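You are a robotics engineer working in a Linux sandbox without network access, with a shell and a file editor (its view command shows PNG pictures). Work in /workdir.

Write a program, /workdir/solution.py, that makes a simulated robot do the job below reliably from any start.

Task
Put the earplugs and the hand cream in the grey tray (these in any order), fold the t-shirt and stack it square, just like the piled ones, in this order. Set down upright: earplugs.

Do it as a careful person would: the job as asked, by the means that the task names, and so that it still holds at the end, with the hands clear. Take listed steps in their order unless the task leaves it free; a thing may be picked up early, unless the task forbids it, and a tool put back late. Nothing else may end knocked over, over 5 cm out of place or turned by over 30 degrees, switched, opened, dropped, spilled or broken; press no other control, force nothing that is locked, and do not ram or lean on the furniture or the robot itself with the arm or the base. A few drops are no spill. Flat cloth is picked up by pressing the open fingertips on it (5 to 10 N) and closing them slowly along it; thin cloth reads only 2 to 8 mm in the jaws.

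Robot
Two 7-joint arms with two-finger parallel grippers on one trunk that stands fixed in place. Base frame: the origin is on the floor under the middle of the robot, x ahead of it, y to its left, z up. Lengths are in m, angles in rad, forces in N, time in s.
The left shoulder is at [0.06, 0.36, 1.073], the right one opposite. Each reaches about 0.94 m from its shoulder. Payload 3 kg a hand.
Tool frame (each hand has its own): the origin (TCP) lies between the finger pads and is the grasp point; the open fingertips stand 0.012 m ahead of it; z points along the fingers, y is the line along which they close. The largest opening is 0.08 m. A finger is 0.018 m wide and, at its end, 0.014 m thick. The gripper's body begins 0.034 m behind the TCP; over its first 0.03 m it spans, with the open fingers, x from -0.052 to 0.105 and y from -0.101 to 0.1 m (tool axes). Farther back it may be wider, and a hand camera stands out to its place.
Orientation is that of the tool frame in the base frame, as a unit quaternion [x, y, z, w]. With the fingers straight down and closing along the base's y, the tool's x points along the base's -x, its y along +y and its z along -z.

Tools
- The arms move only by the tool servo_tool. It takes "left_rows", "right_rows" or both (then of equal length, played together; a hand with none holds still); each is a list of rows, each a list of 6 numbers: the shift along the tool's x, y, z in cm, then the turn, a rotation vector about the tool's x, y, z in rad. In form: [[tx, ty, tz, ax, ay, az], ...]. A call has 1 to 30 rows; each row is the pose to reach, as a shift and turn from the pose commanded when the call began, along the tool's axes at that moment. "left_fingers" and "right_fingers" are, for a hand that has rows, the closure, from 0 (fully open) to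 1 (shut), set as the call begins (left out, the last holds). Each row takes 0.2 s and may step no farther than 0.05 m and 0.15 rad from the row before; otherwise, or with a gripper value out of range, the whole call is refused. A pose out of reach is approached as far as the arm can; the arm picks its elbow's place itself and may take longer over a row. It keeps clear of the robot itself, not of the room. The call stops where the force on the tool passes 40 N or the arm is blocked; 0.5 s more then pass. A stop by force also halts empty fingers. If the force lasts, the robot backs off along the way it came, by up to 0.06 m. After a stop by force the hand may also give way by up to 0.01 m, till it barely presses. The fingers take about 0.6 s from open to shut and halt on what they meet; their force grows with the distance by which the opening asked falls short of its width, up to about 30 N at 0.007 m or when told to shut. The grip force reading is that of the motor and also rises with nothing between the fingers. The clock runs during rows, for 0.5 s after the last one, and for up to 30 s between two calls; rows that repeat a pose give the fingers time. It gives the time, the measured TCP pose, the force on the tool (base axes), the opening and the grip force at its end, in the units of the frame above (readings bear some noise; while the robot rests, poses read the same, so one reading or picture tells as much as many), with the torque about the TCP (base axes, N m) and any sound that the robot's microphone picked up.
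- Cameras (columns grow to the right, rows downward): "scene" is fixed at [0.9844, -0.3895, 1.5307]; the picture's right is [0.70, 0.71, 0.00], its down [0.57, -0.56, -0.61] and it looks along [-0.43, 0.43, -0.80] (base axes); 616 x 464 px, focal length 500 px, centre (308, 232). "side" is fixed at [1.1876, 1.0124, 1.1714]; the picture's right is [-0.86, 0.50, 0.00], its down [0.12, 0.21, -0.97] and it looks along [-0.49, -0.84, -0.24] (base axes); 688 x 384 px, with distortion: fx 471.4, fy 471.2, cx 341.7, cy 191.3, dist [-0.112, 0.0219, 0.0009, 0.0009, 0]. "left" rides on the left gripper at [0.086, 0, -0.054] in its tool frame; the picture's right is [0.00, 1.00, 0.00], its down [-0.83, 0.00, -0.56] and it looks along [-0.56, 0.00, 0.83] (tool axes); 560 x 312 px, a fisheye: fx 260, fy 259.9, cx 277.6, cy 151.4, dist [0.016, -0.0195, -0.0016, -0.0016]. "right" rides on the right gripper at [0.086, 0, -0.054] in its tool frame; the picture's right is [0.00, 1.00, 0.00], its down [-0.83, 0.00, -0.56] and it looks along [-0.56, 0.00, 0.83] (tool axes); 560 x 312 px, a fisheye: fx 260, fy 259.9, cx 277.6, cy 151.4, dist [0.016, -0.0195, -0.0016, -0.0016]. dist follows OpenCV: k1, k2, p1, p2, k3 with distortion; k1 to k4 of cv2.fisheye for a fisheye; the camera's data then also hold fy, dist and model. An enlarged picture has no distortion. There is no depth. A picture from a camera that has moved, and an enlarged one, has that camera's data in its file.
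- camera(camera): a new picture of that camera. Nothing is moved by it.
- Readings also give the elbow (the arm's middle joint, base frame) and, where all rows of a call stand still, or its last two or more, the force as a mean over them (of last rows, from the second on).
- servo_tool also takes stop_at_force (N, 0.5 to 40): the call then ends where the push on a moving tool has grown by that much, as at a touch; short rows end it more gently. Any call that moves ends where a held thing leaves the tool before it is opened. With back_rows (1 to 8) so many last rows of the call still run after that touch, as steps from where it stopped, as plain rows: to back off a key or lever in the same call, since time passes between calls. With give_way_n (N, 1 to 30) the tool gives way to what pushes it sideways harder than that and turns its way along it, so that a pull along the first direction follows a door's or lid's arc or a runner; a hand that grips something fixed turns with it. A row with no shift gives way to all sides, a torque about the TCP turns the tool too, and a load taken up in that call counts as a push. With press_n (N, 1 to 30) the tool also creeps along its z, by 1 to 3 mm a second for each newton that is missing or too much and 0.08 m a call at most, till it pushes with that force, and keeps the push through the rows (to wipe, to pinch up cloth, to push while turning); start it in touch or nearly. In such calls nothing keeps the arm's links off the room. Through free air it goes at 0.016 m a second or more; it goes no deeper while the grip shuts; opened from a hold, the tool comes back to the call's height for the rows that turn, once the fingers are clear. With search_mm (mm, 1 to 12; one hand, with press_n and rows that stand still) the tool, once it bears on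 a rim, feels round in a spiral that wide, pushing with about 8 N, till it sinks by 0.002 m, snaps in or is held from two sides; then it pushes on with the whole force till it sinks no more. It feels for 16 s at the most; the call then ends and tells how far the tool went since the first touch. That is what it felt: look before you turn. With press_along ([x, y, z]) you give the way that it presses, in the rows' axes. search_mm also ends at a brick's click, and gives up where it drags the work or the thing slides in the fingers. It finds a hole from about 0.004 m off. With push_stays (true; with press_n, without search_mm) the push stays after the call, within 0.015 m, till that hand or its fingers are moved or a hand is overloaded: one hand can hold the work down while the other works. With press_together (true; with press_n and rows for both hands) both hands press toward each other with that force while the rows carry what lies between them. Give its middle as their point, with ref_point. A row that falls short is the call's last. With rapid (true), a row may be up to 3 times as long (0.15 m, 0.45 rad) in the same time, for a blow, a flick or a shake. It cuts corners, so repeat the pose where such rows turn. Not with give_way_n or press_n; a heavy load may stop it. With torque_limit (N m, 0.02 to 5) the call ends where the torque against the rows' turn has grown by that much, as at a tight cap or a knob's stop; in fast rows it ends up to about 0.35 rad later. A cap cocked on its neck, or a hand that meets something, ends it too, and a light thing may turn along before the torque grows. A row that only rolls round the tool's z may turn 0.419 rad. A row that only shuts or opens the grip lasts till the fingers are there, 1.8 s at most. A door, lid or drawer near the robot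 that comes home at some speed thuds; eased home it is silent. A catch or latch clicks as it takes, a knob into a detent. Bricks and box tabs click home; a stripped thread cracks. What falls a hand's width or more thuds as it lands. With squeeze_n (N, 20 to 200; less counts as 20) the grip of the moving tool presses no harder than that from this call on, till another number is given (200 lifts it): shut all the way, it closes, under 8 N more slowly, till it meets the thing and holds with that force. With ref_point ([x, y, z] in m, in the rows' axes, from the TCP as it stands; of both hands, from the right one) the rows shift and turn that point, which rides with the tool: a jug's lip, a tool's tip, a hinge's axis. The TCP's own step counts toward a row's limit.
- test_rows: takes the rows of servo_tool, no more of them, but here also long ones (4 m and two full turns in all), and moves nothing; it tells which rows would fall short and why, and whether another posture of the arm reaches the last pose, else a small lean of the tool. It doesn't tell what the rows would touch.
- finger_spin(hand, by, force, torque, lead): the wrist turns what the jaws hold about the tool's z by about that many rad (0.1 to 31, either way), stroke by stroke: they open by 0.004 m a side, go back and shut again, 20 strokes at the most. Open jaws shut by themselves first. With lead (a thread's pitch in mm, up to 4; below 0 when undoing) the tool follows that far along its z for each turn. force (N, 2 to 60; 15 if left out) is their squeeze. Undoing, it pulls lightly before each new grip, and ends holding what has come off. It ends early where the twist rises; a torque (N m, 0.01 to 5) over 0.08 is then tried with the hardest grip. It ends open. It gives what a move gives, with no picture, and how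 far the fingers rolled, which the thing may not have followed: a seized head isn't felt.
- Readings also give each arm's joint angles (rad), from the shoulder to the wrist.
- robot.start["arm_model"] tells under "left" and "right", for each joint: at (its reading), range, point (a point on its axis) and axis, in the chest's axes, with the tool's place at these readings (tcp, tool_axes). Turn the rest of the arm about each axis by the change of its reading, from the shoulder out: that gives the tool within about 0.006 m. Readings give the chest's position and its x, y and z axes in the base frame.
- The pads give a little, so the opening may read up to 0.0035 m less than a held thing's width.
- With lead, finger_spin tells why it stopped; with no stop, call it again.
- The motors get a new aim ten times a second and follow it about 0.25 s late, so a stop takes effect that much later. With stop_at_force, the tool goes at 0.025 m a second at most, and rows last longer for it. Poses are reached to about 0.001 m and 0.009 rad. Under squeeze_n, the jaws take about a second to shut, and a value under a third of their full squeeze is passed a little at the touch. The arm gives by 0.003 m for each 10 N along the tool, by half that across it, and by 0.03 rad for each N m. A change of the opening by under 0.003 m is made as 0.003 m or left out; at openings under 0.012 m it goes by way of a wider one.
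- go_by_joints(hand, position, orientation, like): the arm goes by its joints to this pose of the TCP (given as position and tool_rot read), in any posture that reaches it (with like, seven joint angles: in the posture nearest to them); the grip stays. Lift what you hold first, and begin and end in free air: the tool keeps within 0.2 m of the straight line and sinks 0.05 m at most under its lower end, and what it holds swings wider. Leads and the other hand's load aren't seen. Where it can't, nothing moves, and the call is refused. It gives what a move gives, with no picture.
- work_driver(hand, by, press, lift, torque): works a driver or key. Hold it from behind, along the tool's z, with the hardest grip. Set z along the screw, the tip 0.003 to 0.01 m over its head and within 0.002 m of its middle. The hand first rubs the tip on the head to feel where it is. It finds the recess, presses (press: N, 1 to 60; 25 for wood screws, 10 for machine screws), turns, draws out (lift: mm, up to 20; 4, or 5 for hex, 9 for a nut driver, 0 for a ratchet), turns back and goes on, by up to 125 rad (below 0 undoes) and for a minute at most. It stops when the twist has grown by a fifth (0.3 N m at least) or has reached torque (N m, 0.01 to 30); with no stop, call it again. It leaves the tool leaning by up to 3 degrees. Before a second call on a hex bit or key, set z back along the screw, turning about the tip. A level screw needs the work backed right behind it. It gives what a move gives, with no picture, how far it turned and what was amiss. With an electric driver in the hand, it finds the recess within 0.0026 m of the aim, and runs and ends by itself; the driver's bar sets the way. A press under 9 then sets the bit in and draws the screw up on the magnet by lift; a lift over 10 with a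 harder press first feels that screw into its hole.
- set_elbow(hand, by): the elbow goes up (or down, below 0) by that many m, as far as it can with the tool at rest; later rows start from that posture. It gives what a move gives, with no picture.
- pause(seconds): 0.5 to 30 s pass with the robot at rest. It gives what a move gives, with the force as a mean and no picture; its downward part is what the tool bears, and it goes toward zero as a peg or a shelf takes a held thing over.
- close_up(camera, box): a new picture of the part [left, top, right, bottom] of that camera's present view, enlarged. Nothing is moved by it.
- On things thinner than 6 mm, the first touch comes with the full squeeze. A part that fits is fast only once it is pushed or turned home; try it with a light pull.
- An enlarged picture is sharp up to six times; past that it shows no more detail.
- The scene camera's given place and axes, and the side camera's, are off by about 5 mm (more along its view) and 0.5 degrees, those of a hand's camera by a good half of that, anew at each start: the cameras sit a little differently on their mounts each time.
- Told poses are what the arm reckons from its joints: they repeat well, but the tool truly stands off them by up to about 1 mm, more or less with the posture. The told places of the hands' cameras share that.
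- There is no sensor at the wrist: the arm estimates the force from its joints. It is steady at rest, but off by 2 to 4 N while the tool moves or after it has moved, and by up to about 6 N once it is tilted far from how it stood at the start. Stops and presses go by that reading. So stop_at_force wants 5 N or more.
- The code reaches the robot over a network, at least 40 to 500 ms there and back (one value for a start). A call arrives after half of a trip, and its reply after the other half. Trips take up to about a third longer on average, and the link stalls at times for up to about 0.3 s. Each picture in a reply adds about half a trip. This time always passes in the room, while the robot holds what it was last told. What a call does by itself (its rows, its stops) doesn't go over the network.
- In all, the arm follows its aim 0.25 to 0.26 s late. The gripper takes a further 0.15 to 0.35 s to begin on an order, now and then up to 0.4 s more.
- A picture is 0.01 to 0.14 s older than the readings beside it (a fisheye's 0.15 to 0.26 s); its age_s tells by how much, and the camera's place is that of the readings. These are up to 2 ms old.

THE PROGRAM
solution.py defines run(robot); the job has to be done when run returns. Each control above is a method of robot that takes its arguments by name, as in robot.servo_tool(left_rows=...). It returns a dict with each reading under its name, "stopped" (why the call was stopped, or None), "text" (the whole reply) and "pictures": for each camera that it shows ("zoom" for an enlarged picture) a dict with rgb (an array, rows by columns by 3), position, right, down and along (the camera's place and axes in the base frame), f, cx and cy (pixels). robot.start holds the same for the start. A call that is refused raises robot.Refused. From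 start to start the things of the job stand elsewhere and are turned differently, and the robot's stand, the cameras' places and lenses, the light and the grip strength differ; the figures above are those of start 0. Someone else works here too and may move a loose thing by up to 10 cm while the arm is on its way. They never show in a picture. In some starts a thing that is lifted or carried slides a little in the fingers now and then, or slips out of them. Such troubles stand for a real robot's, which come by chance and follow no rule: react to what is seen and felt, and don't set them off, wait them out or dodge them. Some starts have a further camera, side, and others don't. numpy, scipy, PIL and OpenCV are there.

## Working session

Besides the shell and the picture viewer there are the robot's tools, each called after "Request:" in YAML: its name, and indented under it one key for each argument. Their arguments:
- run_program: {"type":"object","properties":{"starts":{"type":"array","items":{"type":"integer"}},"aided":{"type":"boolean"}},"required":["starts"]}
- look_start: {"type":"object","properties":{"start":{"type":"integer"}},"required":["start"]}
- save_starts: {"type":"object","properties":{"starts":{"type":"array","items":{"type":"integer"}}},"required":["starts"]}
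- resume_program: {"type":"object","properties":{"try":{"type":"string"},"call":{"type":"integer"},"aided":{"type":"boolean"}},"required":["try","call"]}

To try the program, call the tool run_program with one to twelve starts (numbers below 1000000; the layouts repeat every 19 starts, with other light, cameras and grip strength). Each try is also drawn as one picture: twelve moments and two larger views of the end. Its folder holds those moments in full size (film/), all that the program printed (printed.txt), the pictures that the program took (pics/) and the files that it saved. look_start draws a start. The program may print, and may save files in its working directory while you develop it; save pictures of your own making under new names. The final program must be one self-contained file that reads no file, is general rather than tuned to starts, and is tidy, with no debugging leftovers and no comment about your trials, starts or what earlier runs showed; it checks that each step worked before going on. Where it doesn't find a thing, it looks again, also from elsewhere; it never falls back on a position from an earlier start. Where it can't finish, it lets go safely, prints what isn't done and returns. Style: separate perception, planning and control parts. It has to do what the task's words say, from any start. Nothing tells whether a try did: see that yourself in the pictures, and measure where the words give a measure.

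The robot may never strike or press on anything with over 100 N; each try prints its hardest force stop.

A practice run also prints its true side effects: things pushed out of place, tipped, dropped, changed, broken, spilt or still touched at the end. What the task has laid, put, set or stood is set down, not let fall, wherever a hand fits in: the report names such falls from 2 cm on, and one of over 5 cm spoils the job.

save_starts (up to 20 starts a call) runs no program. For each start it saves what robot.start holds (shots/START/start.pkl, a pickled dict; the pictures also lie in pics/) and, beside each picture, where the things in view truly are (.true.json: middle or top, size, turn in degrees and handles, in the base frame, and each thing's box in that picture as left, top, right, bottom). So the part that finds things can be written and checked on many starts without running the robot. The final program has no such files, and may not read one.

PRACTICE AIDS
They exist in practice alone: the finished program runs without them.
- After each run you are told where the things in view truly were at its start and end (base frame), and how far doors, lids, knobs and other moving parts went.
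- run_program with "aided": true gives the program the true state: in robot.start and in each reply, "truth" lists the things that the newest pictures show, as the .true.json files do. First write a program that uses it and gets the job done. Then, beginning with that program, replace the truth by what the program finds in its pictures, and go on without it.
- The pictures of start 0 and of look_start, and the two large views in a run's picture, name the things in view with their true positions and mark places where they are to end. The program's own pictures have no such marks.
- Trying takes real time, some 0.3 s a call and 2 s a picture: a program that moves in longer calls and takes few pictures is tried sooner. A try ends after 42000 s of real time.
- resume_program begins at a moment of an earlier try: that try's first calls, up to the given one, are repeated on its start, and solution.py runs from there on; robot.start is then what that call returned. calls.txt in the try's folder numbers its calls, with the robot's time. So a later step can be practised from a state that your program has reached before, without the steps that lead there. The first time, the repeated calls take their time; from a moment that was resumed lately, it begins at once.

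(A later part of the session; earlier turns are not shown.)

```bash
cd /workdir && cat src/b_see.py
```

```text
# ---------------------------------------------------------------------------------- perception

class Picture:
    """A hand camera's picture, as maps that are positive where a colour shows."""

    def __init__(self, data, opening, z, mount_shift=(0, 0, 0)):
        self.data = data
        self.axes = np.array([data["right"], data["down"], data["along"]], float)
        self.eye = data["position"] + np.asarray(mount_shift) @ self.axes
        rgb = data["rgb"].astype(np.float32) + 3
        self.maps = {"seen": self._clear_view(opening).astype(np.float32), "rgb": rgb}
        table = self.sample("rgb", lifted(Grid((0.56, 1.1), (-0.9, 0.5), 0.01).points, z)).reshape(-1, 3)
        table = table[np.isfinite(table[:, 0])]
        if len(table) < 20:
            table = rgb.reshape(-1, 3)
        white = np.median(table[table.sum(1) >= np.percentile(table.sum(1), 70)], 0)
        red, green, blue = np.moveaxis(rgb / white, -1, 0)
        self.maps["blue"] = np.minimum(blue - 1.45 * red, blue - 1.1 * green)
        self.maps["orange"] = np.minimum.reduce([red - 1.12 * green, red - 1.22 * blue, 3 * green - red])
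        self.maps["green"] = np.minimum(green - 1.35 * red, green - 1.2 * blue)
        self.maps["light"] = (red + green + blue) / 3

    def _clear_view(self, opening):
        """The pixels that lie inside the lens circle and are not hidden by the fingers."""
        data = self.data
        rows, columns = np.indices(data["rgb"].shape[:2])
        u, v = (columns - data["cx"]) / data["f"], (rows - data["cy"]) / data["f"]
        between_fingers = (abs(u) < 4 * opening - 0.06) & (v < 0.48)
        return (np.hypot(u, v) < 1.04) & ((v < 0.2) | between_fingers) & (rows > 0)

    def pixels(self, points):
        data = self.data
        x, y, z = np.moveaxis((points - self.eye) @ self.axes.T, -1, 0)
        radius = np.hypot(x, y) + 1e-9
        angle = np.minimum(np.arctan2(radius, z), 1.3)
        scale = angle * np.polyval([*data["dist"][::-1], 1], angle ** 2) / radius
        return data["cx"] + data["f"] * x * scale, data["cy"] + data["fy"] * y * scale

    def sample(self, name, points):
        """A map's values at a two-dimensional array of points; nan where they are out of view."""
        u, v = (c.astype(np.float32) for c in self.pixels(points))
        values = cv2.remap(self.maps[name].astype(np.float32), u, v, cv2.INTER_LINEAR)
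        values[cv2.remap(self.maps["seen"], u, v, cv2.INTER_LINEAR) < 0.99] = np.nan
        return values

    def shadow(self, points, z):
        """Where points appear on the level plane at height z."""
        offset = points - self.eye
        return (self.eye + offset * (z - self.eye[2]) / offset[..., 2:])[..., :2]


class Grid:
    """A raster over a part of the table, with x along its rows and y down its columns."""

    def __init__(self, xs, ys, cell):
        self.origin, self.cell = np.array([xs[0], ys[0]]), cell
        self.points = np.stack(np.meshgrid(np.arange(*xs, cell), np.arange(*ys, cell)), -1)
        self.x, self.y = self.points[..., 0], self.points[..., 1]

    @classmethod
    def around(cls, centre, reach, cell):
        return cls((centre[0] - reach, centre[0] + reach), (centre[1] - reach, centre[1] + reach), cell)

    def view(self, pictures, name, z):
        """A map seen from above; the nearest camera counts most."""
        total, weights = 0, 1e-12
        for picture in pictures:
            values = picture.sample(name, lifted(self.points, z))
            weight = np.isfinite(values) * np.exp(-distance(self.points, picture.eye[:2]) / 0.06)
            total, weights = total + weight * np.nan_to_num(values), weights + weight
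        return np.where(weights > 1e-11, total / weights, np.nan)

    def hull(self, points):
        """The mask of the points' convex hull."""
        corners = cv2.convexHull(np.round((points - self.origin) / self.cell * 16).astype(np.int32))
        return cv2.fillConvexPoly(np.zeros(self.x.shape, np.uint8), corners, 1, shift=4) > 0

    def _disc(self, size):
        return cv2.getStructuringElement(cv2.MORPH_ELLIPSE, (int(size / self.cell) | 1,) * 2)

    def opened(self, mask, size):
        return cv2.morphologyEx(mask.astype(np.uint8), cv2.MORPH_OPEN, self._disc(size)) > 0

    def grown(self, mask, by):
        return cv2.dilate(mask.astype(np.uint8), self._disc(2 * by)) > 0

    def outlines(self, mask, least_area):
        """The anticlockwise outlines of a mask's patches, largest first."""
        found = cv2.findContours(mask.astype(np.uint8), cv2.RETR_EXTERNAL, cv2.CHAIN_APPROX_NONE)[0]
        found = [self.origin + self.cell * contour[::-1, 0] for contour in found]
        return sorted((line for line in found if area(line) > least_area), key=area, reverse=True)


def area(outline):
    return cross(outline, np.roll(outline, -1, 0)).sum() / 2


def bounding_box(outline):
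    centre, (length, width), angle = cv2.minAreaRect(outline.astype(np.float32))
    if width > length:
        length, width, angle = width, length, angle + 90
    return Box(Place(np.array(centre), wrap(angle, 180)), length, width)


def climb(score, start, steps, rounds=5):
    """The parameters near start with the best score, by a search with halving steps."""
    best, top = np.array(start, float), score(start)
    moves = np.vstack([np.diag(steps), -np.diag(steps)])
    for _ in range(rounds):
        for _ in range(20):
            scores = [score(best + move) for move in moves]
            if max(scores) <= top:
                break
            best, top = best + moves[np.argmax(scores)], max(scores)
        moves = moves / 2
    return best


def find_mount_shift(picture, tool):
    """How far the camera sits from its told place, in its own axes, going by the open pads."""
    pads = tool.point + np.array([[0.0007, side * FULL_OPENING / 2, 0.0176] for side in (-1, 1)]) @ tool.axes.T
    value = picture.data["rgb"].max(2).astype(np.float32)
    value /= np.percentile(value[100:200], 90)
    seen = []
    for side, u, v in zip((-1, 1), *picture.pixels(pads)):
        left, top = int(u) - 55 + 12 * side, int(v) - 25
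        window = cv2.resize(value[top:top + 80, left:left + 110], None, fx=4, fy=4)
        dark = cv2.morphologyEx((window < 0.33).astype(np.uint8), cv2.MORPH_OPEN, np.ones((25, 25), np.uint8))
        count, labels, stats, _ = cv2.connectedComponentsWithStats(dark)
        if count < 2:
            return None
        pad = labels == 1 + np.argmax(stats[1:, cv2.CC_STAT_AREA])
        inner = np.flatnonzero(pad.any(0))[0 if side > 0 else -1]
        tip = np.median(pad.take(inner + side * np.arange(50, 90, 4), 1, mode="clip").argmax(0))
        seen.append([left + inner / 4, top + tip / 4])

    def misfit(shift):
        return np.transpose(picture.pixels(pads - shift @ picture.axes)).ravel() - np.ravel(seen)

    fit = least_squares(misfit, np.zeros(3), x_scale=0.001)
    return fit.x if abs(fit.fun).max() < 1.5 and np.linalg.norm(fit.x) < 0.015 else None


def find_bench(pictures, z):
    """The table's front and left edges: long straight steps from its bright top to the floor."""
    grid = Grid((0.4, 0.85), (-0.3, 0.9), 0.002)
    light = grid.view(pictures, "light", z)
    rise = np.nan_to_num(light[:, 4:] - light[:, :-4]).clip(-0.15, 0.15).mean(0)
    front = grid.x[0, 2 + middle_of_peak(rise)]
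    fall = np.nan_to_num(light[:-4] - light[4:]).clip(-0.15, 0.15)[:, grid.x[0] > front].mean(1)
    left = grid.y[2 + middle_of_peak(fall), 0]
    return Bench(z, front, left) if min(rise.max(), fall.max()) > 0.04 else None


def middle_of_peak(values):
    return np.argmax(np.convolve(values, [1, 2, 3, 2, 1], "same"))


def bench_grid(bench, cell):
    return Grid((bench.front + 0.004, 1.1), (-1.05, bench.left - 0.004), cell)


def find_bare_spot(pictures, bench):
    """The bare spot near the left arm that lies farthest from every thing on the table."""
    grid = bench_grid(bench, 0.005)
    taken = grid.opened(~(grid.view(pictures, "light", bench.z) > 0.8), 0.015)
    room = cv2.distanceTransform((~taken).astype(np.uint8), cv2.DIST_L2, 3) * grid.cell
    handy = (grid.x > bench.front + 0.03) & (grid.y < bench.left - 0.03)
    handy &= distance(grid.points, SHOULDER["left"][:2]) < 0.76
    return grid.points.reshape(-1, 2)[np.argmax(room * handy)]


def jar_skin(jar):
    """Points on the coloured parts of a jar, from its middle, and their normals scaled by area."""
    cell = 0.002
    around = unit(np.arange(0, 360, np.degrees(cell / jar.radius)))
    heights = np.concatenate([np.arange(low + cell / 2, high, cell) for low, high in jar.bands])
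    lid = Grid.around((0, 0), jar.radius, cell).points.reshape(-1, 2)
    lid = lid[distance(lid, 0) < jar.radius]
    ends = [1, 0] if jar.plain else [1]
    points = np.vstack([lifted(lid, end * jar.height) for end in ends] + [lifted(jar.radius * around, z) for z in heights])
    normals = np.vstack([lifted(0 * lid, 2 * end - 1) for end in ends] + [lifted(around, 0)] * len(heights))
    return points - [0, 0, jar.height / 2], normals * cell ** 2


def find_jar(picture, bench, jar, known=None):
    """How a jar lies, or None: it is tipped by 0, 90 or 180 degrees, its lid toward the angle.

    Where it is known how it lay before, only its place is found anew.
    """
    grid, middle = bench_grid(bench, 0.002), bench.z + jar.height / 2
    behind = picture.shadow(lifted(grid.points, middle), bench.z)
    on_bench = (behind[..., 0] > bench.front) & (behind[..., 1] < bench.left - 0.01)
    mask = grid.grown(grid.opened((grid.view([picture], jar.colour, middle) > 0.01) & on_bench, 0.004), 0.006)
    boxes = [bounding_box(patch) for patch in grid.outlines(mask, jar.radius ** 2)]
    boxes = [box for box in boxes if box.width > 0.018 and box.length < 0.16]
    points, normals = jar_skin(jar)
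    period = 180 if jar.plain else 360

    def agreement(tip, x, y, angle=0):
        """How much of the jar's colour would show where it is seen, and how much in all."""
        turn = Rotation.from_euler("yz", (tip, angle), degrees=True).as_matrix()
        skin = points @ turn.T + (x, y, bench.z + jar.radius if tip == 90 else middle)
        sight = picture.eye - skin
        shown = ((normals @ turn.T * sight).sum(1) / distance(sight, 0) ** 3).clip(0)
        return shown @ np.nan_to_num(picture.sample(jar.colour, skin[None])[0] / 0.12).clip(-1, 1), shown.sum()

    def fit(tip, *start):
        return tip, *climb(lambda place: agreement(tip, *place)[0], start, [0.006, 0.006, 12][:len(start)], 4)

    for centre in (box.place.centre for box in boxes[:2]):
        best = fit(known.tip, *centre, known.angle) if known else fit(0, *centre)
        if not known and (jar.plain or np.divide(*agreement(*best)) < 0.75):
            fits = [best, *(fit(90, *centre, angle) for angle in range(0, period, 45)),
                    *(fit(180, *centre + 0.01 * unit(angle)) for angle in range(0, 360, 90) if not jar.plain)]
            note("fits", [round(agreement(*lie)[0] / agreement(*best)[0], 2) for lie in fits])
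            best = max(fits, key=lambda lie: agreement(*lie)[0] * (0.95 if lie[0] else 1))
        note("jar", jar.name, np.array(best), np.divide(*agreement(*best)))
        if np.divide(*agreement(*best)) > 0.25:
            return Lie(np.array(best[1:3]), wrap(best[3], period) if best[0] == 90 else 0, best[0])
    return None


def fit_box(picture, guess, kind, foot, top, resize=False):
    """Fit a box that stands between two heights to its outline; also gives the share that fits."""
    (centre, angle), length, width = guess
    for reach in kind.reaches:
        offsets = np.arange(-reach, reach, 0.001)
        slopes, misses, in_view = [], [], 0
        for side, (depth, span) in enumerate([(length, width), (width, length)] * 2):
            edge = Place(centre + unit(angle + 90 * side) * depth / 2, angle + 90 * side)
            stations = np.linspace(-0.42, 0.42, 19)
            stations = span * stations[abs(stations) >= kind.notch * (side == 0)]
            faces_camera = local(edge, picture.eye[:2])[0] > 0
            points = lifted(spot(edge, offsets[None], stations[:, None]), foot if faces_camera else top)
            for station, profile in zip(stations, picture.sample(kind.map, points)):
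                in_view += np.isfinite(profile[abs(offsets) < 0.006]).all()
                ends = kind.find_ends(profile)
                if len(ends):
                    slopes.append([*unit(edge.angle), -station, resize * (1 - side % 2) / 2, resize * (side % 2) / 2])
                    misses.append(min(offsets[ends] + 0.0005, key=abs))
        if len(misses) < 18:
            return guess, 0
        slopes, misses, weights = np.array(slopes), np.array(misses), np.ones(len(misses))
        for _ in range(15):
            change = np.linalg.solve(slopes.T * weights @ slopes + 1e-6 * np.eye(5), slopes.T * weights @ misses)
            weights = 1 / (1 + ((slopes @ change - misses) / kind.tolerance) ** 2)
        centre, angle = centre + change[:2], angle + np.degrees(change[2])
        length, width = length + change[3], width + change[4]
    return Box(Place(centre, angle), length, width), (weights > 0.3).sum() / max(in_view, 32)


def best_fit(picture, guesses, kind, foot, top):
    """The best of the fits from several guesses, or None if none is good."""
    best, best_share = None, 0.55
    for guess in guesses:
        box, share = fit_box(picture, guess, kind, foot, top)
        if share > best_share:
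            best, best_share = box, share
        if share > 0.8:
            break
    return best


def variations(box, shift):
    centre, angle = box.place
    changes = [(0, 0), (0, 20), (0, -20)] + [(shift * unit(way), 0) for way in (0, 90, 180, 270)]
    return [box._replace(place=Place(centre + move, angle + turn)) for move, turn in changes]


def cloth_ends(blue):
    """Where cloth gives way to something else along a profile."""
    return [i for i in np.flatnonzero((blue[:-1] > 0) & (blue[1:] <= 0))
            if (blue[max(i - 8, 0):i] > 0).all() and not (blue[i + 1:i + 8] > 0).any()]


def wall_ends(light):
    """Where a dark wall gives way to the table along a profile."""
    step = np.nan_to_num((light[5:] - light[:-5]) * (light[:-5] < 0.8 * light[5:]) * (light[5:] > 0.55))
    return [np.argmax(step) + 2] if step.max() > 0.1 else []


PILE_OUTLINE = Outline("blue", cloth_ends, reaches=(0.07, 0.045, 0.03, 0.02), tolerance=0.004, notch=0.28)
TRAY_OUTLINE = Outline("light", wall_ends, reaches=(0.035, 0.02, 0.01), tolerance=0.002, notch=0)


def find_tray(picture, bench):
    """The tray's place, or None."""
    grid = bench_grid(bench, 0.002)
    coloured = np.any([grid.view([picture], name, bench.z) > 0 for name in ("blue", "orange", "green")], 0)
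    dark = (grid.view([picture], "light", bench.z) < 0.58) & ~grid.grown(grid.opened(coloured, 0.006), 0.01)
    guesses = [guess for patch in grid.outlines(grid.grown(dark, 0.006), 0.004)[:3]
               for guess in variations(Box(bounding_box(patch).place, TRAY_LENGTH, TRAY_WIDTH), 0.03)]
    tray = best_fit(picture, guesses, TRAY_OUTLINE, bench.z, bench.z + TRAY_HEIGHT)
    return tray and tray.place._replace(angle=wrap(tray.place.angle, 180))


def cloth_outlines(pictures, bench, height, grid=None, pile=None):
    """The outlines of the blue cloth, seen at a height above the table, without the pile."""
    grid = grid or Grid((bench.front - 0.05, 1.15), (-1.05, 0.6), 0.002)
    mask = grid.view(pictures, "blue", bench.z + height) > 0
    if pile:
        top = lifted(rectangle(pile.place, pile.length + 0.04, pile.width + 0.02), bench.z + ROUGH_PILE_HEIGHT)
        seen = [picture.shadow(top, bench.z + height) for picture in pictures[-1:]]
        mask &= ~grid.hull(np.vstack([top[:, :2], *seen]))
    return grid.outlines(grid.opened(mask, 2.5 * grid.cell), 0.01)


def follow_pile(picture, bench, guess, height=ROUGH_PILE_HEIGHT):
    """A pile of known size near where it is expected, or None."""
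    return best_fit(picture, variations(guess, 0.07), PILE_OUTLINE, bench.z + 0.008, bench.z + height)


def find_pile(picture, bench):
    """The pile: the patch of cloth that fills a rectangle. Its angle points to the collar."""
    for outline in cloth_outlines([picture], bench, ROUGH_PILE_HEIGHT):
        place, length, width = bounding_box(outline)
        if area(outline) > 0.85 * length * width and 0.2 < width and length < 0.45:
            along, across = local(place, outline)
            middle = along[abs(across) < 0.02]
            if middle.max() + middle.min() > 0:
                place = place._replace(angle=wrap(place.angle + 180))
            pile, share = fit_box(picture, Box(place, length, width), PILE_OUTLINE,
                                  bench.z + 0.008, bench.z + ROUGH_PILE_HEIGHT, resize=True)
            if share > 0.6:
                return pile
    return None


def evenly(outline, spacing=0.002):
    """An outline, lightly smoothed, with evenly spaced points."""
    smooth = np.mean([np.roll(outline, shift, 0) for shift in range(-2, 3)], 0)
    closed = np.vstack([smooth, smooth[:1]])
    way = np.r_[0, np.cumsum(distance(closed[1:], closed[:-1]))]
    stations = np.arange(0, way[-1], spacing)
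    return np.stack([np.interp(stations, way, closed[:, axis]) for axis in (0, 1)], -1)


def corners(line, scale, least_turn):
    """The convex corners of an evenly spaced outline, judged over legs of the given length."""
    leg = max(2, round(scale / distance(line[0], line[1])))
    before, after = line - np.roll(line, leg, 0), np.roll(line, -leg, 0) - line
    turn = wrap(heading(after) - heading(before))
    peak = np.max([np.roll(turn, shift) for shift in range(-leg, leg + 1)], 0)
    return [Corner(line[i], turn[i], heading(before[i]) + turn[i] / 2 + 90, i)
            for i in np.flatnonzero((turn >= peak) & (turn > least_turn))]


def corner_pairs(line, found, shortest, longest):
    """Pairs of corners on the side facing the robot, with the outline's depth between them."""
    for left in found:
        for right in found:
            span = right.point - left.point
            if shortest < np.linalg.norm(span) < longest and abs(wrap(heading(span) + 90)) < 30:
                place = Place((left.point + right.point) / 2, wrap(heading(span) + 90))
                between = np.roll(line, -left.index, 0)[:(right.index - left.index) % len(line)]
                yield place, np.linalg.norm(span), local(place, between)[0]


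def find_cuffs(outline):
    """The two cuffs of the dropped shirt: the corner nearest to the robot and the one beside it."""
    line = evenly(outline, 0.001)
    blunt = corners(line, 0.03, 55)
    if not blunt:
        return None
    first = min(blunt, key=lambda corner: corner.point[0])
    beside = [corner for corner in corners(line, 0.009, 30) if 0.07 < distance(corner.point, first.point) < 0.16]
    if not beside:
        return None
    return sorted([first, max(beside, key=lambda corner: corner.turn)], key=lambda corner: -corner.point[1])


def find_hem(outline):
    """The straight edge that faces the robot: the place of its middle and its length."""
    line = evenly(outline)
    edges = [(place, length) for place, length, depth in corner_pairs(line, corners(line, 0.04, 50), 0.38, 0.56)
             if abs(depth).max() < 0.025]
    return min(edges, key=lambda edge: edge[0].centre[0], default=None)


def find_collar(outline):
    """The place midway between the collar's two tips, with the angle that points down the shirt."""
    line = evenly(outline)
    necks = [place for place, _, depth in corner_pairs(line, corners(line, 0.02, 25), 0.12, 0.19)
             if 0.007 < depth.max() < 0.06 and depth.min() > -0.006]
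    return min(necks, key=lambda place: place.centre[0], default=None)


def extent(outline, place, across, band=0.006):
    """How far along a place the outline begins and ends at a distance to its left."""
    along, side = local(place, outline)
    along = along[abs(side - across) < band]
    return (along.min(), along.max()) if len(along) else (np.nan, np.nan)


def find_laid_hem(pictures, bench, y):
    """The hem's place while the hands hold the rest of the shirt above it; None if it hangs off the table."""
    grid = Grid((bench.front, 0.7), (y - 0.2, y + 0.2), 0.002)
    blue = grid.view(pictures, "blue", bench.z + 0.004)
    bare_ends = np.arange(len(blue)), np.argmin(blue <= 0, 1)
    edge = grid.points[bare_ends][blue[bare_ends] > 0]
    halves = [edge[side * (edge[:, 1] - y) > 0.05] for side in (1, -1)]
    if min(len(half) for half in halves) < 10:
        return None
    left, right = (np.median(half, 0) for half in halves)
    x = (left[0] + right[0]) / 2
    return Place(np.array([x, y]), np.clip(heading(left - right) - 90, -7, 7)) if x > bench.front + 0.006 else None


def find_print(pictures, outline, z):
    """The place of the white lettering on the shirt's chest, or None."""
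    grid = Grid.around(outline.mean(0), 0.25, 0.002)
    inside = ~grid.grown(~grid.hull(outline), 0.035)
    white = grid.opened(grid.view(pictures, "light", z) > 0.75, 0.004) & inside
    patches = grid.outlines(grid.grown(white, 0.01), 0.004)
    if not patches:
        return None
    place = bounding_box(patches[0]).place
    return place._replace(angle=wrap(place.angle + 90, 180))
```

```bash
cd /workdir && cat src/c_plan.py src/d_ctl.py
```

```text
# ------------------------------------------------------------------------------------ planning

EASY_STRETCH, FULL_STRETCH = 0.69, 0.705
MIDDLE_YAW = {"left": -55, "right": 55}
PILE_GYRATION = (0.125, 0.145, 0.165)
PUSH_CREEP = 0.25
EASY_JOINTS = [0, 0.3, 0, 1.8, 0, 1.2, 0]


def tool_axes(angles):
    """The axes of a hand from its lean about x and y and its yaw, in radians."""
    turn = Rotation.from_rotvec([*angles[:2], 0]) * Rotation.from_euler("z", angles[2])
    return turn.as_matrix() @ np.diag([-1.0, 1, -1])


def tool_angles(hand, axes):
    """The inverse of tool_axes, with the yaw counted the way round that this wrist can turn."""
    lean = np.arccos(np.clip(-axes[2, 2], -1, 1)) * unit(heading(axes[:, 2]) - 90)
    yaw = heading(tool_axes([*lean, 0]).T @ axes[:, 0] * [1, -1, 1])
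    return np.append(lean, np.radians(wrap(yaw - MIDDLE_YAW[hand]) + MIDDLE_YAW[hand]))


def pose(xy, z, yaw=0, tilt=0, toward=None):
    """A hand pointing down, turned by yaw, its fingers leaning by tilt toward a heading."""
    lean = tilt * unit((yaw if toward is None else toward) - 90)
    return Pose(lifted(xy, z), tool_axes(np.radians([*lean, yaw])))


def shifted(start, by):
    return Pose(start.point + by, start.axes)


def raised(start, by):
    return shifted(start, (0, 0, by))


def stretch(hand, target):
    """The distance from the shoulder to the wrist's centre at a pose."""
    flange = target.point - 0.2104 * target.axes[:, 2] - SHOULDER[hand]
    axial = flange @ target.axes[:, 2]
    return np.hypot(axial, np.linalg.norm(flange - axial * target.axes[:, 2]) - 0.088)


def reaching(hand, xy, z, yaw=None, tilt=0, limit=EASY_STRETCH):
    """A pose that leans away from the shoulder by tilt, or as much more as it takes to get there."""
    outward = heading(xy - SHOULDER[hand][:2])
    poses = [pose(xy, z, outward if yaw is None else yaw, lean, outward) for lean in range(tilt, 90, 2)]
    stretches = np.array([stretch(hand, target) for target in poses])
    return poses[np.argmax(stretches <= max(limit, stretches.min() + 0.002))]


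def straight_ahead(y):
    return Place(np.array([0, y]), 0)


def abreast(line, along, z, half_span, tilt=0, yaws=(-90, 90)):
    """Both hands side by side, so far along a line, as when they hold up a cloth."""
    return {hand: reaching(hand, spot(line, along, side * half_span), z, yaw, tilt)
            for hand, side, yaw in zip(HANDS, (1, -1), yaws)}


def in_line(middle, angle, z, half_span, tilt=0):
    """Both hands on a line; the angle points from the right hand to the left one."""
    return {"left": reaching("left", middle + half_span * unit(angle), z, angle - 180, tilt, 0.70),
            "right": reaching("right", middle - half_span * unit(angle), z, angle, tilt, 0.70)}


def fingertips_at(target, gap):
    """The pose that has the lower edge of its fingertips a gap above the target's point."""
    lean = np.arccos(np.clip(-target.axes[2, 2], -1, 1))
    height = FINGERTIP * np.cos(lean) + 0.009 * np.sin(lean)
    return shifted(target, np.append(-FINGERTIP * target.axes[:2, 2], gap + height))


def plan_tracks(starts, legs, step):
    """The poses of each hand, row by row. A leg is a Swing or just the poses to go to."""
    paces = {"even": lambda s: s, "soft": lambda s: (1 - np.cos(np.pi * s)) / 2,
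             "start": lambda s: 1 - np.cos(np.pi * s / 2), "stop": lambda s: np.sin(np.pi * s / 2)}
    legs = [leg if isinstance(leg, Swing) else Swing(None, "even", leg) for leg in legs]
    tracks = {hand: [starts[hand]] for hand in HANDS if any(hand in leg.poses for leg in legs)}
    for rows, pace, poses in legs:
        ends = {hand: np.array([[*point, *tool_angles(hand, axes)] for point, axes in (track[-1], poses.get(hand, track[-1]))])
                for hand, track in tracks.items()}
        rows = rows or 1 + int(max(max(distance(a[:3], b[:3]) / step, distance(a[3:], b[3:]) / 0.14) for a, b in ends.values()))
        for hand, (start, end) in ends.items():
            way = start + np.outer(paces[pace](np.arange(1, rows + 1) / rows), end - start)
            tracks[hand] += [Pose(row[:3], tool_axes(row[3:])) for row in way]
    return tracks


def in_tray(jar, centre, tray):
    along, across = local(tray, centre)
    return abs(along) < TRAY_LENGTH / 2 - jar.radius + 0.01 and abs(across) < TRAY_WIDTH / 2 - jar.radius + 0.01


def plan_slot(jar, tray, other, other_centre):
    """The place in the tray where a jar and the fingers fit, with the hand's yaw as its angle."""
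    along, across = Grid((-0.052, 0.053), (-0.016, 0.017), 0.002).points.reshape(-1, 2).T
    fingers = 0.02 if jar.turn else 0
    other_along, other_across = local(tray, other_centre)
    room = np.min([TRAY_LENGTH / 2 - TRAY_WALL - abs(along) - jar.radius - fingers,
                   TRAY_WIDTH / 2 - TRAY_WALL - abs(across) - jar.radius,
                   np.hypot((abs(along - other_along) - fingers).clip(0), across - other_across) - jar.radius - other.radius], 0)
    best = np.argmax(room.clip(None, 0.011) - 0.02 * np.hypot(along - jar.slot, across))
    return Place(spot(tray, along[best], across[best]), tray.angle + jar.turn)


def plan_jar_move(centre, slot, z, obstacles):
    """The poses to take a standing jar and to set it down, with the open fingers well clear."""
    best, best_cost = None, np.inf
    for yaw in range(-135, 76, 15):
        for tilt in range(0, 31, 5):
            poses = pose(centre, z, yaw, tilt), pose(slot.centre, z, slot.angle, tilt)
            if max(stretch("left", target) for target in poses) <= FULL_STRETCH:
                fingers = centre + np.outer([-0.05, 0.05], unit(yaw + 90))
                room = distance(obstacles[:, None], fingers).min(initial=0.035)
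                cost = tilt / 1500 + abs(yaw - slot.angle) / 30000 - room
                if cost < best_cost:
                    best, best_cost = poses, cost
                break
    return best


def plan_carry(start, end, other, other_centre):
    """The legs that carry a jar, no higher than the tray's wall and the other jar call for."""
    way = plan_tracks({"left": start}, [{"left": end}], 0.02)["left"]
    hurdles = [other.height if distance(at.point[:2], other_centre) < 0.085 else TRAY_HEIGHT for at in way]
    return [{"left": raised(at, hurdle + 0.014)} for at, hurdle in zip(way, hurdles)]


def plan_tray_hold(tray, jars):
    """The point of a long wall, as distances along and across the tray, that is clear of the jars."""
    def cost(point):
        inner_finger = spot(tray, point[0], point[1] / 2)
        room = min(distance(inner_finger, place.centre) - jar.radius for jar, place in jars.items())
        return 0.02 * (point[0] - point[1]) - min(room, 0.02)

    return min(((along, side * (TRAY_WIDTH - TRAY_WALL) / 2) for along in np.linspace(-0.062, 0.02, 9) for side in (1, -1)), key=cost)


def misplacement(place, goal):
    """How far a place is from a goal, with 6 degrees counting as much as a centimetre."""
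    return max(distance(place.centre, goal.centre), abs(wrap(place.angle - goal.angle)) / 600)


def plan_drag(pile, goal, bench, left_limit):
    """Where to press on the pile and the curve to drag that point along, as places of the finger.

    The pile turns about the finger as a trailer does. Curves are tried for several spreads of its
    friction, and the shortest one that ends at the goal's angle for all of them is taken.
    """
    start = pile.place
    pins = np.array([(0, 0)] + [(0.11 * size * a, 0.08 * size * b) for size in (0.3, 0.6, 1)
                                for a in (-1, 0, 1) for b in (-1, 0, 1) if a or b])
    bends = Grid((-0.36, 0.37), (-0.36, 0.37), 0.04).points.reshape(-1, 2)
    pins, bends = np.repeat(pins, len(bends), 0), np.tile(bends, (len(pins), 1))
    first, last = spot(start, *pins.T), spot(goal, *pins.T)
    s = np.linspace(0, 1, 25)[:, None, None]
    curves = first + s * (last - first) + 2 * s * (1 - s) * bends
    arm, bearing = np.linalg.norm(pins, axis=1), heading(pins)
    angles = [np.full((len(PILE_GYRATION), len(pins)), float(start.angle))]
    for step in np.diff(curves, axis=0):
        lever = arm[:, None] * unit(angles[-1] + bearing)
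        angles.append(angles[-1] + np.degrees(cross(lever, step) / (np.square(PILE_GYRATION)[:, None] + arm ** 2)))
    miss = np.mean(wrap(angles[-1] - goal.angle) ** 2, 0)
    angles = np.array(angles)[:, 1]
    centres = curves - arm[:, None] * unit(angles + bearing)
    sweep = centres[..., 1] + abs(unit(angles)[..., ::-1]) @ [pile.length / 2, pile.width / 2]
    excess = [distance(curves, SHOULDER["right"][:2]) - 0.785,
              bench.front + 0.03 - curves[..., 0],
              min(bench.front + 0.07, start.centre[0]) - centres[..., 0],
              min(start.centre[1], goal.centre[1]) - 0.1 - centres[..., 1],
              sweep - np.maximum(left_limit, np.maximum(sweep[0], sweep[-1]))]
    length = distance(curves[1:], curves[:-1]).sum(0)
    best = np.argmin(miss / 36 + length / 0.12 + arm / 0.2 + 400 * np.clip(excess, 0, None).max(1).sum(0))
    count = int(length[best] / 0.02) + 3
    way = np.r_[0, np.cumsum(distance(curves[1:, best], curves[:-1, best]))] + 1e-6 * np.arange(len(s))
    x, y, angle = (np.interp(np.linspace(0, way[-1], count), way, values)
                   for values in (*curves[:, best].T, angles[:, best]))
    return [Place(np.array(point), turn - angle.mean()) for *point, turn in zip(x, y, angle)]


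def plan_push(pile, goal, way):
    """The places that two fingers pass as they push the pile by its rim, and where it stops.

    The way is the push's angle to the pile: 0 from its lower end, -90 from its left side. The pile
    follows like a cart. How sharply it turns is set by the fingers' offset from its middle and by
    the slant of their push, which also makes them creep along the rim.
    """
    depth, breadth = (pile.width, pile.length) if way else (pile.length, pile.width)

    def course(offset, first_slant, last_slant, length, steps=16):
        slants = np.linspace(first_slant, last_slant, steps)
        offsets = offset + PUSH_CREEP * np.r_[0, np.cumsum(slants)] * length / steps
        turns = np.degrees(-(offsets[1:] + slants * depth / 2) / PILE_GYRATION[1] ** 2 * length / steps)
        angles = pile.place.angle + way + np.r_[0, np.cumsum(turns)]
        headings = angles[1:] - turns / 2
        moves = (unit(headings) + slants[:, None] * unit(headings + 90)) * length / steps
        places = Place(pile.place.centre + np.cumsum(np.vstack([[0, 0], moves]), 0), angles)
        return Place(spot(places, -depth / 2 - 0.012, offsets), angles), Place(places.centre[-1], angles[-1] - way)

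    def misfit(plan):
        fingers, end = course(*plan)
        overreach = max(distance(fingers.centre, SHOULDER["right"][:2]).max() - 0.78, 0)
        return [*(end.centre - goal.centre) / 0.01, wrap(end.angle - goal.angle) / 8, overreach / 0.002,
                *plan[:3] / [0.15, 0.5, 0.5]]

    most = np.array([breadth / 2 - 0.08, 0.4, 0.4, 0.5])
    plan = least_squares(misfit, [0, 0, 0, 0.1], bounds=(most * [-1, -1, -1, 0], most), x_scale=most).x
    fingers, end = course(*plan, int(plan[3] / 0.015) + 2)
    return [Place(*place) for place in zip(*fingers)], end


# ------------------------------------------------------------------------------------- control

class Arms:
    """Moves the two hands and keeps the latest readings."""

    def __init__(self, robot):
        self.robot, self.reading = robot, robot.start

    def pose(self, hand):
        return Pose(np.array(self.reading[hand + "_position"], float),
                    Rotation.from_quat(self.reading[hand + "_tool_rot"]).as_matrix())

    def opening(self, hand):
        return self.reading[hand + "_opening"]

    def load(self, hand):
        return self.reading[hand + "_ft_force"][2]

    def _servo(self, rows, openings, options):
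        call = {hand + "_rows": hand_rows for hand, hand_rows in rows.items()}
        call.update({hand + "_fingers": float(np.clip(1 - opening / FULL_OPENING, 0, 1))
                     for hand, opening in (openings or {}).items() if hand in rows})
        try:
            self.reading = self.robot.servo_tool(**call, **options)
        except self.robot.Refused as refusal:
            raise Trouble(f"a move was refused: {refusal}") from refusal
        return self.reading["stopped"]

    def move(self, *legs, openings=None, step=0.048, **options):
        """Follow the legs. Tells whether a touch that was felt for ended the move."""
        tracks = plan_tracks({hand: self.pose(hand) for hand in HANDS}, legs, step)
        for first in range(0, len(next(iter(tracks.values()))) - 1, 30):
            rows = {}
            for hand, track in tracks.items():
                base = track[first]
                rows[hand] = [[*(100 * (point - base.point) @ base.axes).tolist(),
                               *Rotation.from_matrix(base.axes.T @ axes).as_rotvec().tolist()]
                              for point, axes in track[first + 1:first + 31]]
            rapid = any(distance(a.point, b.point) > 0.0495 or Rotation.from_matrix(a.axes.T @ b.axes).magnitude() > 0.148
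                        for track in tracks.values() for a, b in zip(track[first:first + 30], track[first + 1:]))
            stopped = self._servo(rows, openings, dict(options, rapid=True) if rapid else options)
            if stopped and "stop_at_force" in options:
                return True
            if stopped:
                raise Trouble(f"a move was stopped: {stopped}")
        for hand, track in tracks.items():
            if distance(self.pose(hand).point, track[-1].point) > 0.03:
                raise Trouble(f"the {hand} hand did not get where it should")
        return False

    def gets_to(self, hand, *poses):
        """Try a move that the other arm may be in the way of; the arms keep clear of each other."""
        with suppress(Trouble):
            self.move(*({hand: target} for target in poses))
        return distance(self.pose(hand).point, poses[-1].point) < 0.004

    def unwind(self, hand):
        """Bring the elbow back above the arm if it has swung aside. The hand must be in free air."""
        if abs(self.reading[hand + "_joint angles"][2]) > 0.45:
            try:
                self.reading = self.robot.go_by_joints(hand=hand, position=self.reading[hand + "_position"],
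                                                       orientation=self.reading[hand + "_tool_rot"], like=EASY_JOINTS)
            except self.robot.Refused:
                self.reading = self.robot.set_elbow(hand=hand, by=0.3)

    def stay(self, hands, rows=1, openings=None, **options):
        self._servo({hand: [[0.0] * 6] * rows for hand in hands}, openings, options)

    def set_fingers(self, hands, opening, **options):
        self.stay(hands, openings={hand: opening for hand in hands}, **options)

    def rise(self, hands, by):
        self.move({hand: raised(self.pose(hand), by) for hand in hands})

    def lower(self, hand, z, slack=0.008):
        """Go straight down to a height or a touch. Tells whether the hand came that near to the height."""
        for force in (5, 9):
            here = self.pose(hand)
            self.move({hand: raised(here, z - here.point[2])}, step=0.005, stop_at_force=force)
            if self.pose(hand).point[2] < z + slack:
                return True
        return False

    def release(self, hands, opening, away=(0, 0, 0.08)):
        self.set_fingers(hands, opening)
        self.move({hand: shifted(self.pose(hand), away) for hand in hands})

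    def touch_down(self, hands, force):
        """Creep down until each hand presses on what lies under it."""
        for _ in range(8):
            self.stay(hands, 3, press_n=force)
            if min(self.load(hand) for hand in hands) > force - 2.5:
                return
        raise Trouble("nothing was felt under the fingers")

    def pinch(self, targets, opening=0.04, thickness=0.004, force=7, lift=0):
        """Press the open fingertips on cloth at the targets and close them along it.

        The jaws settle on the cloth's true thickness only once they are lifted off the table.
        """
        contacts = {hand: fingertips_at(target, thickness) for hand, target in targets.items()}
        self.move(*({hand: raised(contact, gap) for hand, contact in contacts.items()} for gap in (0.05, 0.016, 0.005, 0)),
                  openings={hand: opening for hand in targets})
        self.touch_down(list(targets), force)
        self.set_fingers(list(targets), 0, press_n=force, squeeze_n=200)
        if lift:
            self.move(Swing(3, "even", {hand: raised(self.pose(hand), lift) for hand in targets}))

    def drag(self, contacts, *legs, opening=0.02, step=0.048):
        """Press on a thing, about at the contacts, and slide it. Tells how much higher it was felt."""
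        self.move(*({hand: raised(contact, gap) for hand, contact in contacts.items()} for gap in (0.07, 0.025, 0.01)),
                  openings={hand: opening for hand in contacts})
        self.touch_down(list(contacts), 6)
        higher = {hand: self.pose(hand).point[2] - contact.point[2] for hand, contact in contacts.items()}
        self.move(*({hand: raised(leg[hand], higher[hand]) for hand in leg} for leg in legs), step=step, press_n=10)
        self.rise(list(contacts), 0.08)
        return max(higher.values())

    def push(self, hand, places, z):
        """Push a thing along the table with the open fingers, their tips just above the height z."""
        places = [places[0]._replace(centre=spot(places[0], back, 0)) for back in (-0.04, -0.022, -0.008)] + places
        poses = [fingertips_at(pose(place.centre, z, place.angle, 4), 0.005) for place in places]
        self.move(*({hand: raised(poses[0], gap)} for gap in (0.1, 0.025, 0.008, 0)), openings={hand: FULL_OPENING})
        self.move(*({hand: target} for target in poses[1:]), stop_at_force=20)
        here = self.pose(hand)
        back = shifted(here, np.append(0.035 * here.axes[:2, 0], 0.005))
        self.move({hand: back}, {hand: raised(back, 0.1)})
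```

```bash
cd /workdir && cp -r src src_v9 && awk 'length>120 {print FILENAME":"FNR": "length}' src/*.py | wc -l && awk 'length>120 {print FILENAME":"FNR":"$0}' src/*.py; cat dev/ed.py; python3 -m pyflakes solution.py 2>&1 | head
```

```text
22
src/b_see.py:181:    points = np.vstack([lifted(lid, end * jar.height) for end in ends] + [lifted(jar.radius * around, z) for z in heights])
src/c_plan.py:82:        ends = {hand: np.array([[*point, *tool_angles(hand, axes)] for point, axes in (track[-1], poses.get(hand, track[-1]))])
src/c_plan.py:84:        rows = rows or 1 + int(max(max(distance(a[:3], b[:3]) / step, distance(a[3:], b[3:]) / 0.14) for a, b in ends.values()))
src/c_plan.py:103:                   np.hypot((abs(along - other_along) - fingers).clip(0), across - other_across) - jar.radius - other.radius], 0)
src/c_plan.py:138:    return min(((along, side * (TRAY_WIDTH - TRAY_WALL) / 2) for along in np.linspace(-0.062, 0.02, 9) for side in (1, -1)), key=cost)
src/d_ctl.py:39:            rapid = any(distance(a.point, b.point) > 0.0495 or Rotation.from_matrix(a.axes.T @ b.axes).magnitude() > 0.148
src/d_ctl.py:102:        self.move(*({hand: raised(contact, gap) for hand, contact in contacts.items()} for gap in (0.05, 0.016, 0.005, 0)),
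src/e_job.py:33:                             for hand, held in hanging.items()} for ahead, height in ((0.15, 0.6), (0.25, 0.4), (0.2, 0.13))))
src/e_job.py:69:        for *shift, scale in ((0, 0, 1), (0.05, -0.1, 1), (-0.03, 0.1, 1), (-0.04, 0, 0.6), (-0.04, -0.15, 0.6), (0.06, 0, 0.6)):
src/e_job.py:224:        self.slide_tray(Place(np.array([np.clip(self.tray.centre[0], 0.66, 0.76), min(self.bench.left - 0.06, 0.47)]), 0))
src/e_job.py:257:            fingers, end = min((plan_push(self.pile, home, way) for way in (0, -90)), key=lambda plan: misplacement(plan[1], home))
src/e_job.py:317:        arms.move({"left": pose((0.62, at_left[1] + 0.13), z + 0.26, -35, 30), "right": pose((0.66, at_right[1] - 0.07), z + 0.26, 10, 30)},
src/e_job.py:319:                  {"left": pose((0.56, y + wide), z + 0.66, -15, 55), "right": pose((0.56, y - wide), z + 0.66, -5, 55)})
src/e_job.py:330:        self.pinch({hand: pose(point, self.bench.z, place.angle + yaw) for hand, point, yaw in zip(HANDS, points, (-90, 90))},
src/e_job.py:331:                   dict.fromkeys(HANDS, 0.002 * unit(place.angle)), HOLDS_TWO_LAYERS, wider=0.004, force=force, lift=0.02)
src/e_job.py:376:        self.swing(line, half_span, (3, "start", 0.89, 0.31, 35), (2, "stop", 0.925, 0.27, 35), (7, "soft", 0.76, 0.17, 0))
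src/e_job.py:386:        self.swing(line, half_span, (2, "even", end - 0.005, 0.10, 0), (1, "even", end, 0.03, 0), (2, "even", end, 0.024, 0))
src/e_job.py:404:        if abs(middle.angle) > 12 or not abs(np.ptp(extent(outline, middle, self.pile.width / 2)) - self.pile.length) < 0.05:
src/e_job.py:419:        arms.move(Swing(8, "start", {"left": pose((0.68, 0.25), z + 0.26, -100, 5, -20), "right": pose((0.55, -0.15), z + 0.3, 0, 5)}),
src/e_job.py:420:                  Swing(7, "stop", {"left": pose(far, z + 0.1, -180, lean, 0), "right": pose(nears[0] - [0.03, 0.24], z + 0.14, 0, 20)}))
src/e_job.py:457:        arms.move(Swing(9, "soft", {"left": pose((0.5, 0.2), z + 0.36), "right": pose((0.52, pile.place.centre[1]), z + 0.41)}),
src/e_job.py:483:        return overhang < 0.035 and abs(local(place, logo.centre)[1]) < 0.025 and abs(wrap(logo.angle - place.angle, 180)) < 10
def sub(p,*pairs):
    p='/workdir/src/'+p; s=open(p).read()
    for a,b in pairs:
        assert s.count(a)==1,(p,a,s.count(a)); s=s.replace(a,b)
    open(p,'w').write(s)
python3.13: No module named pyflakes
```

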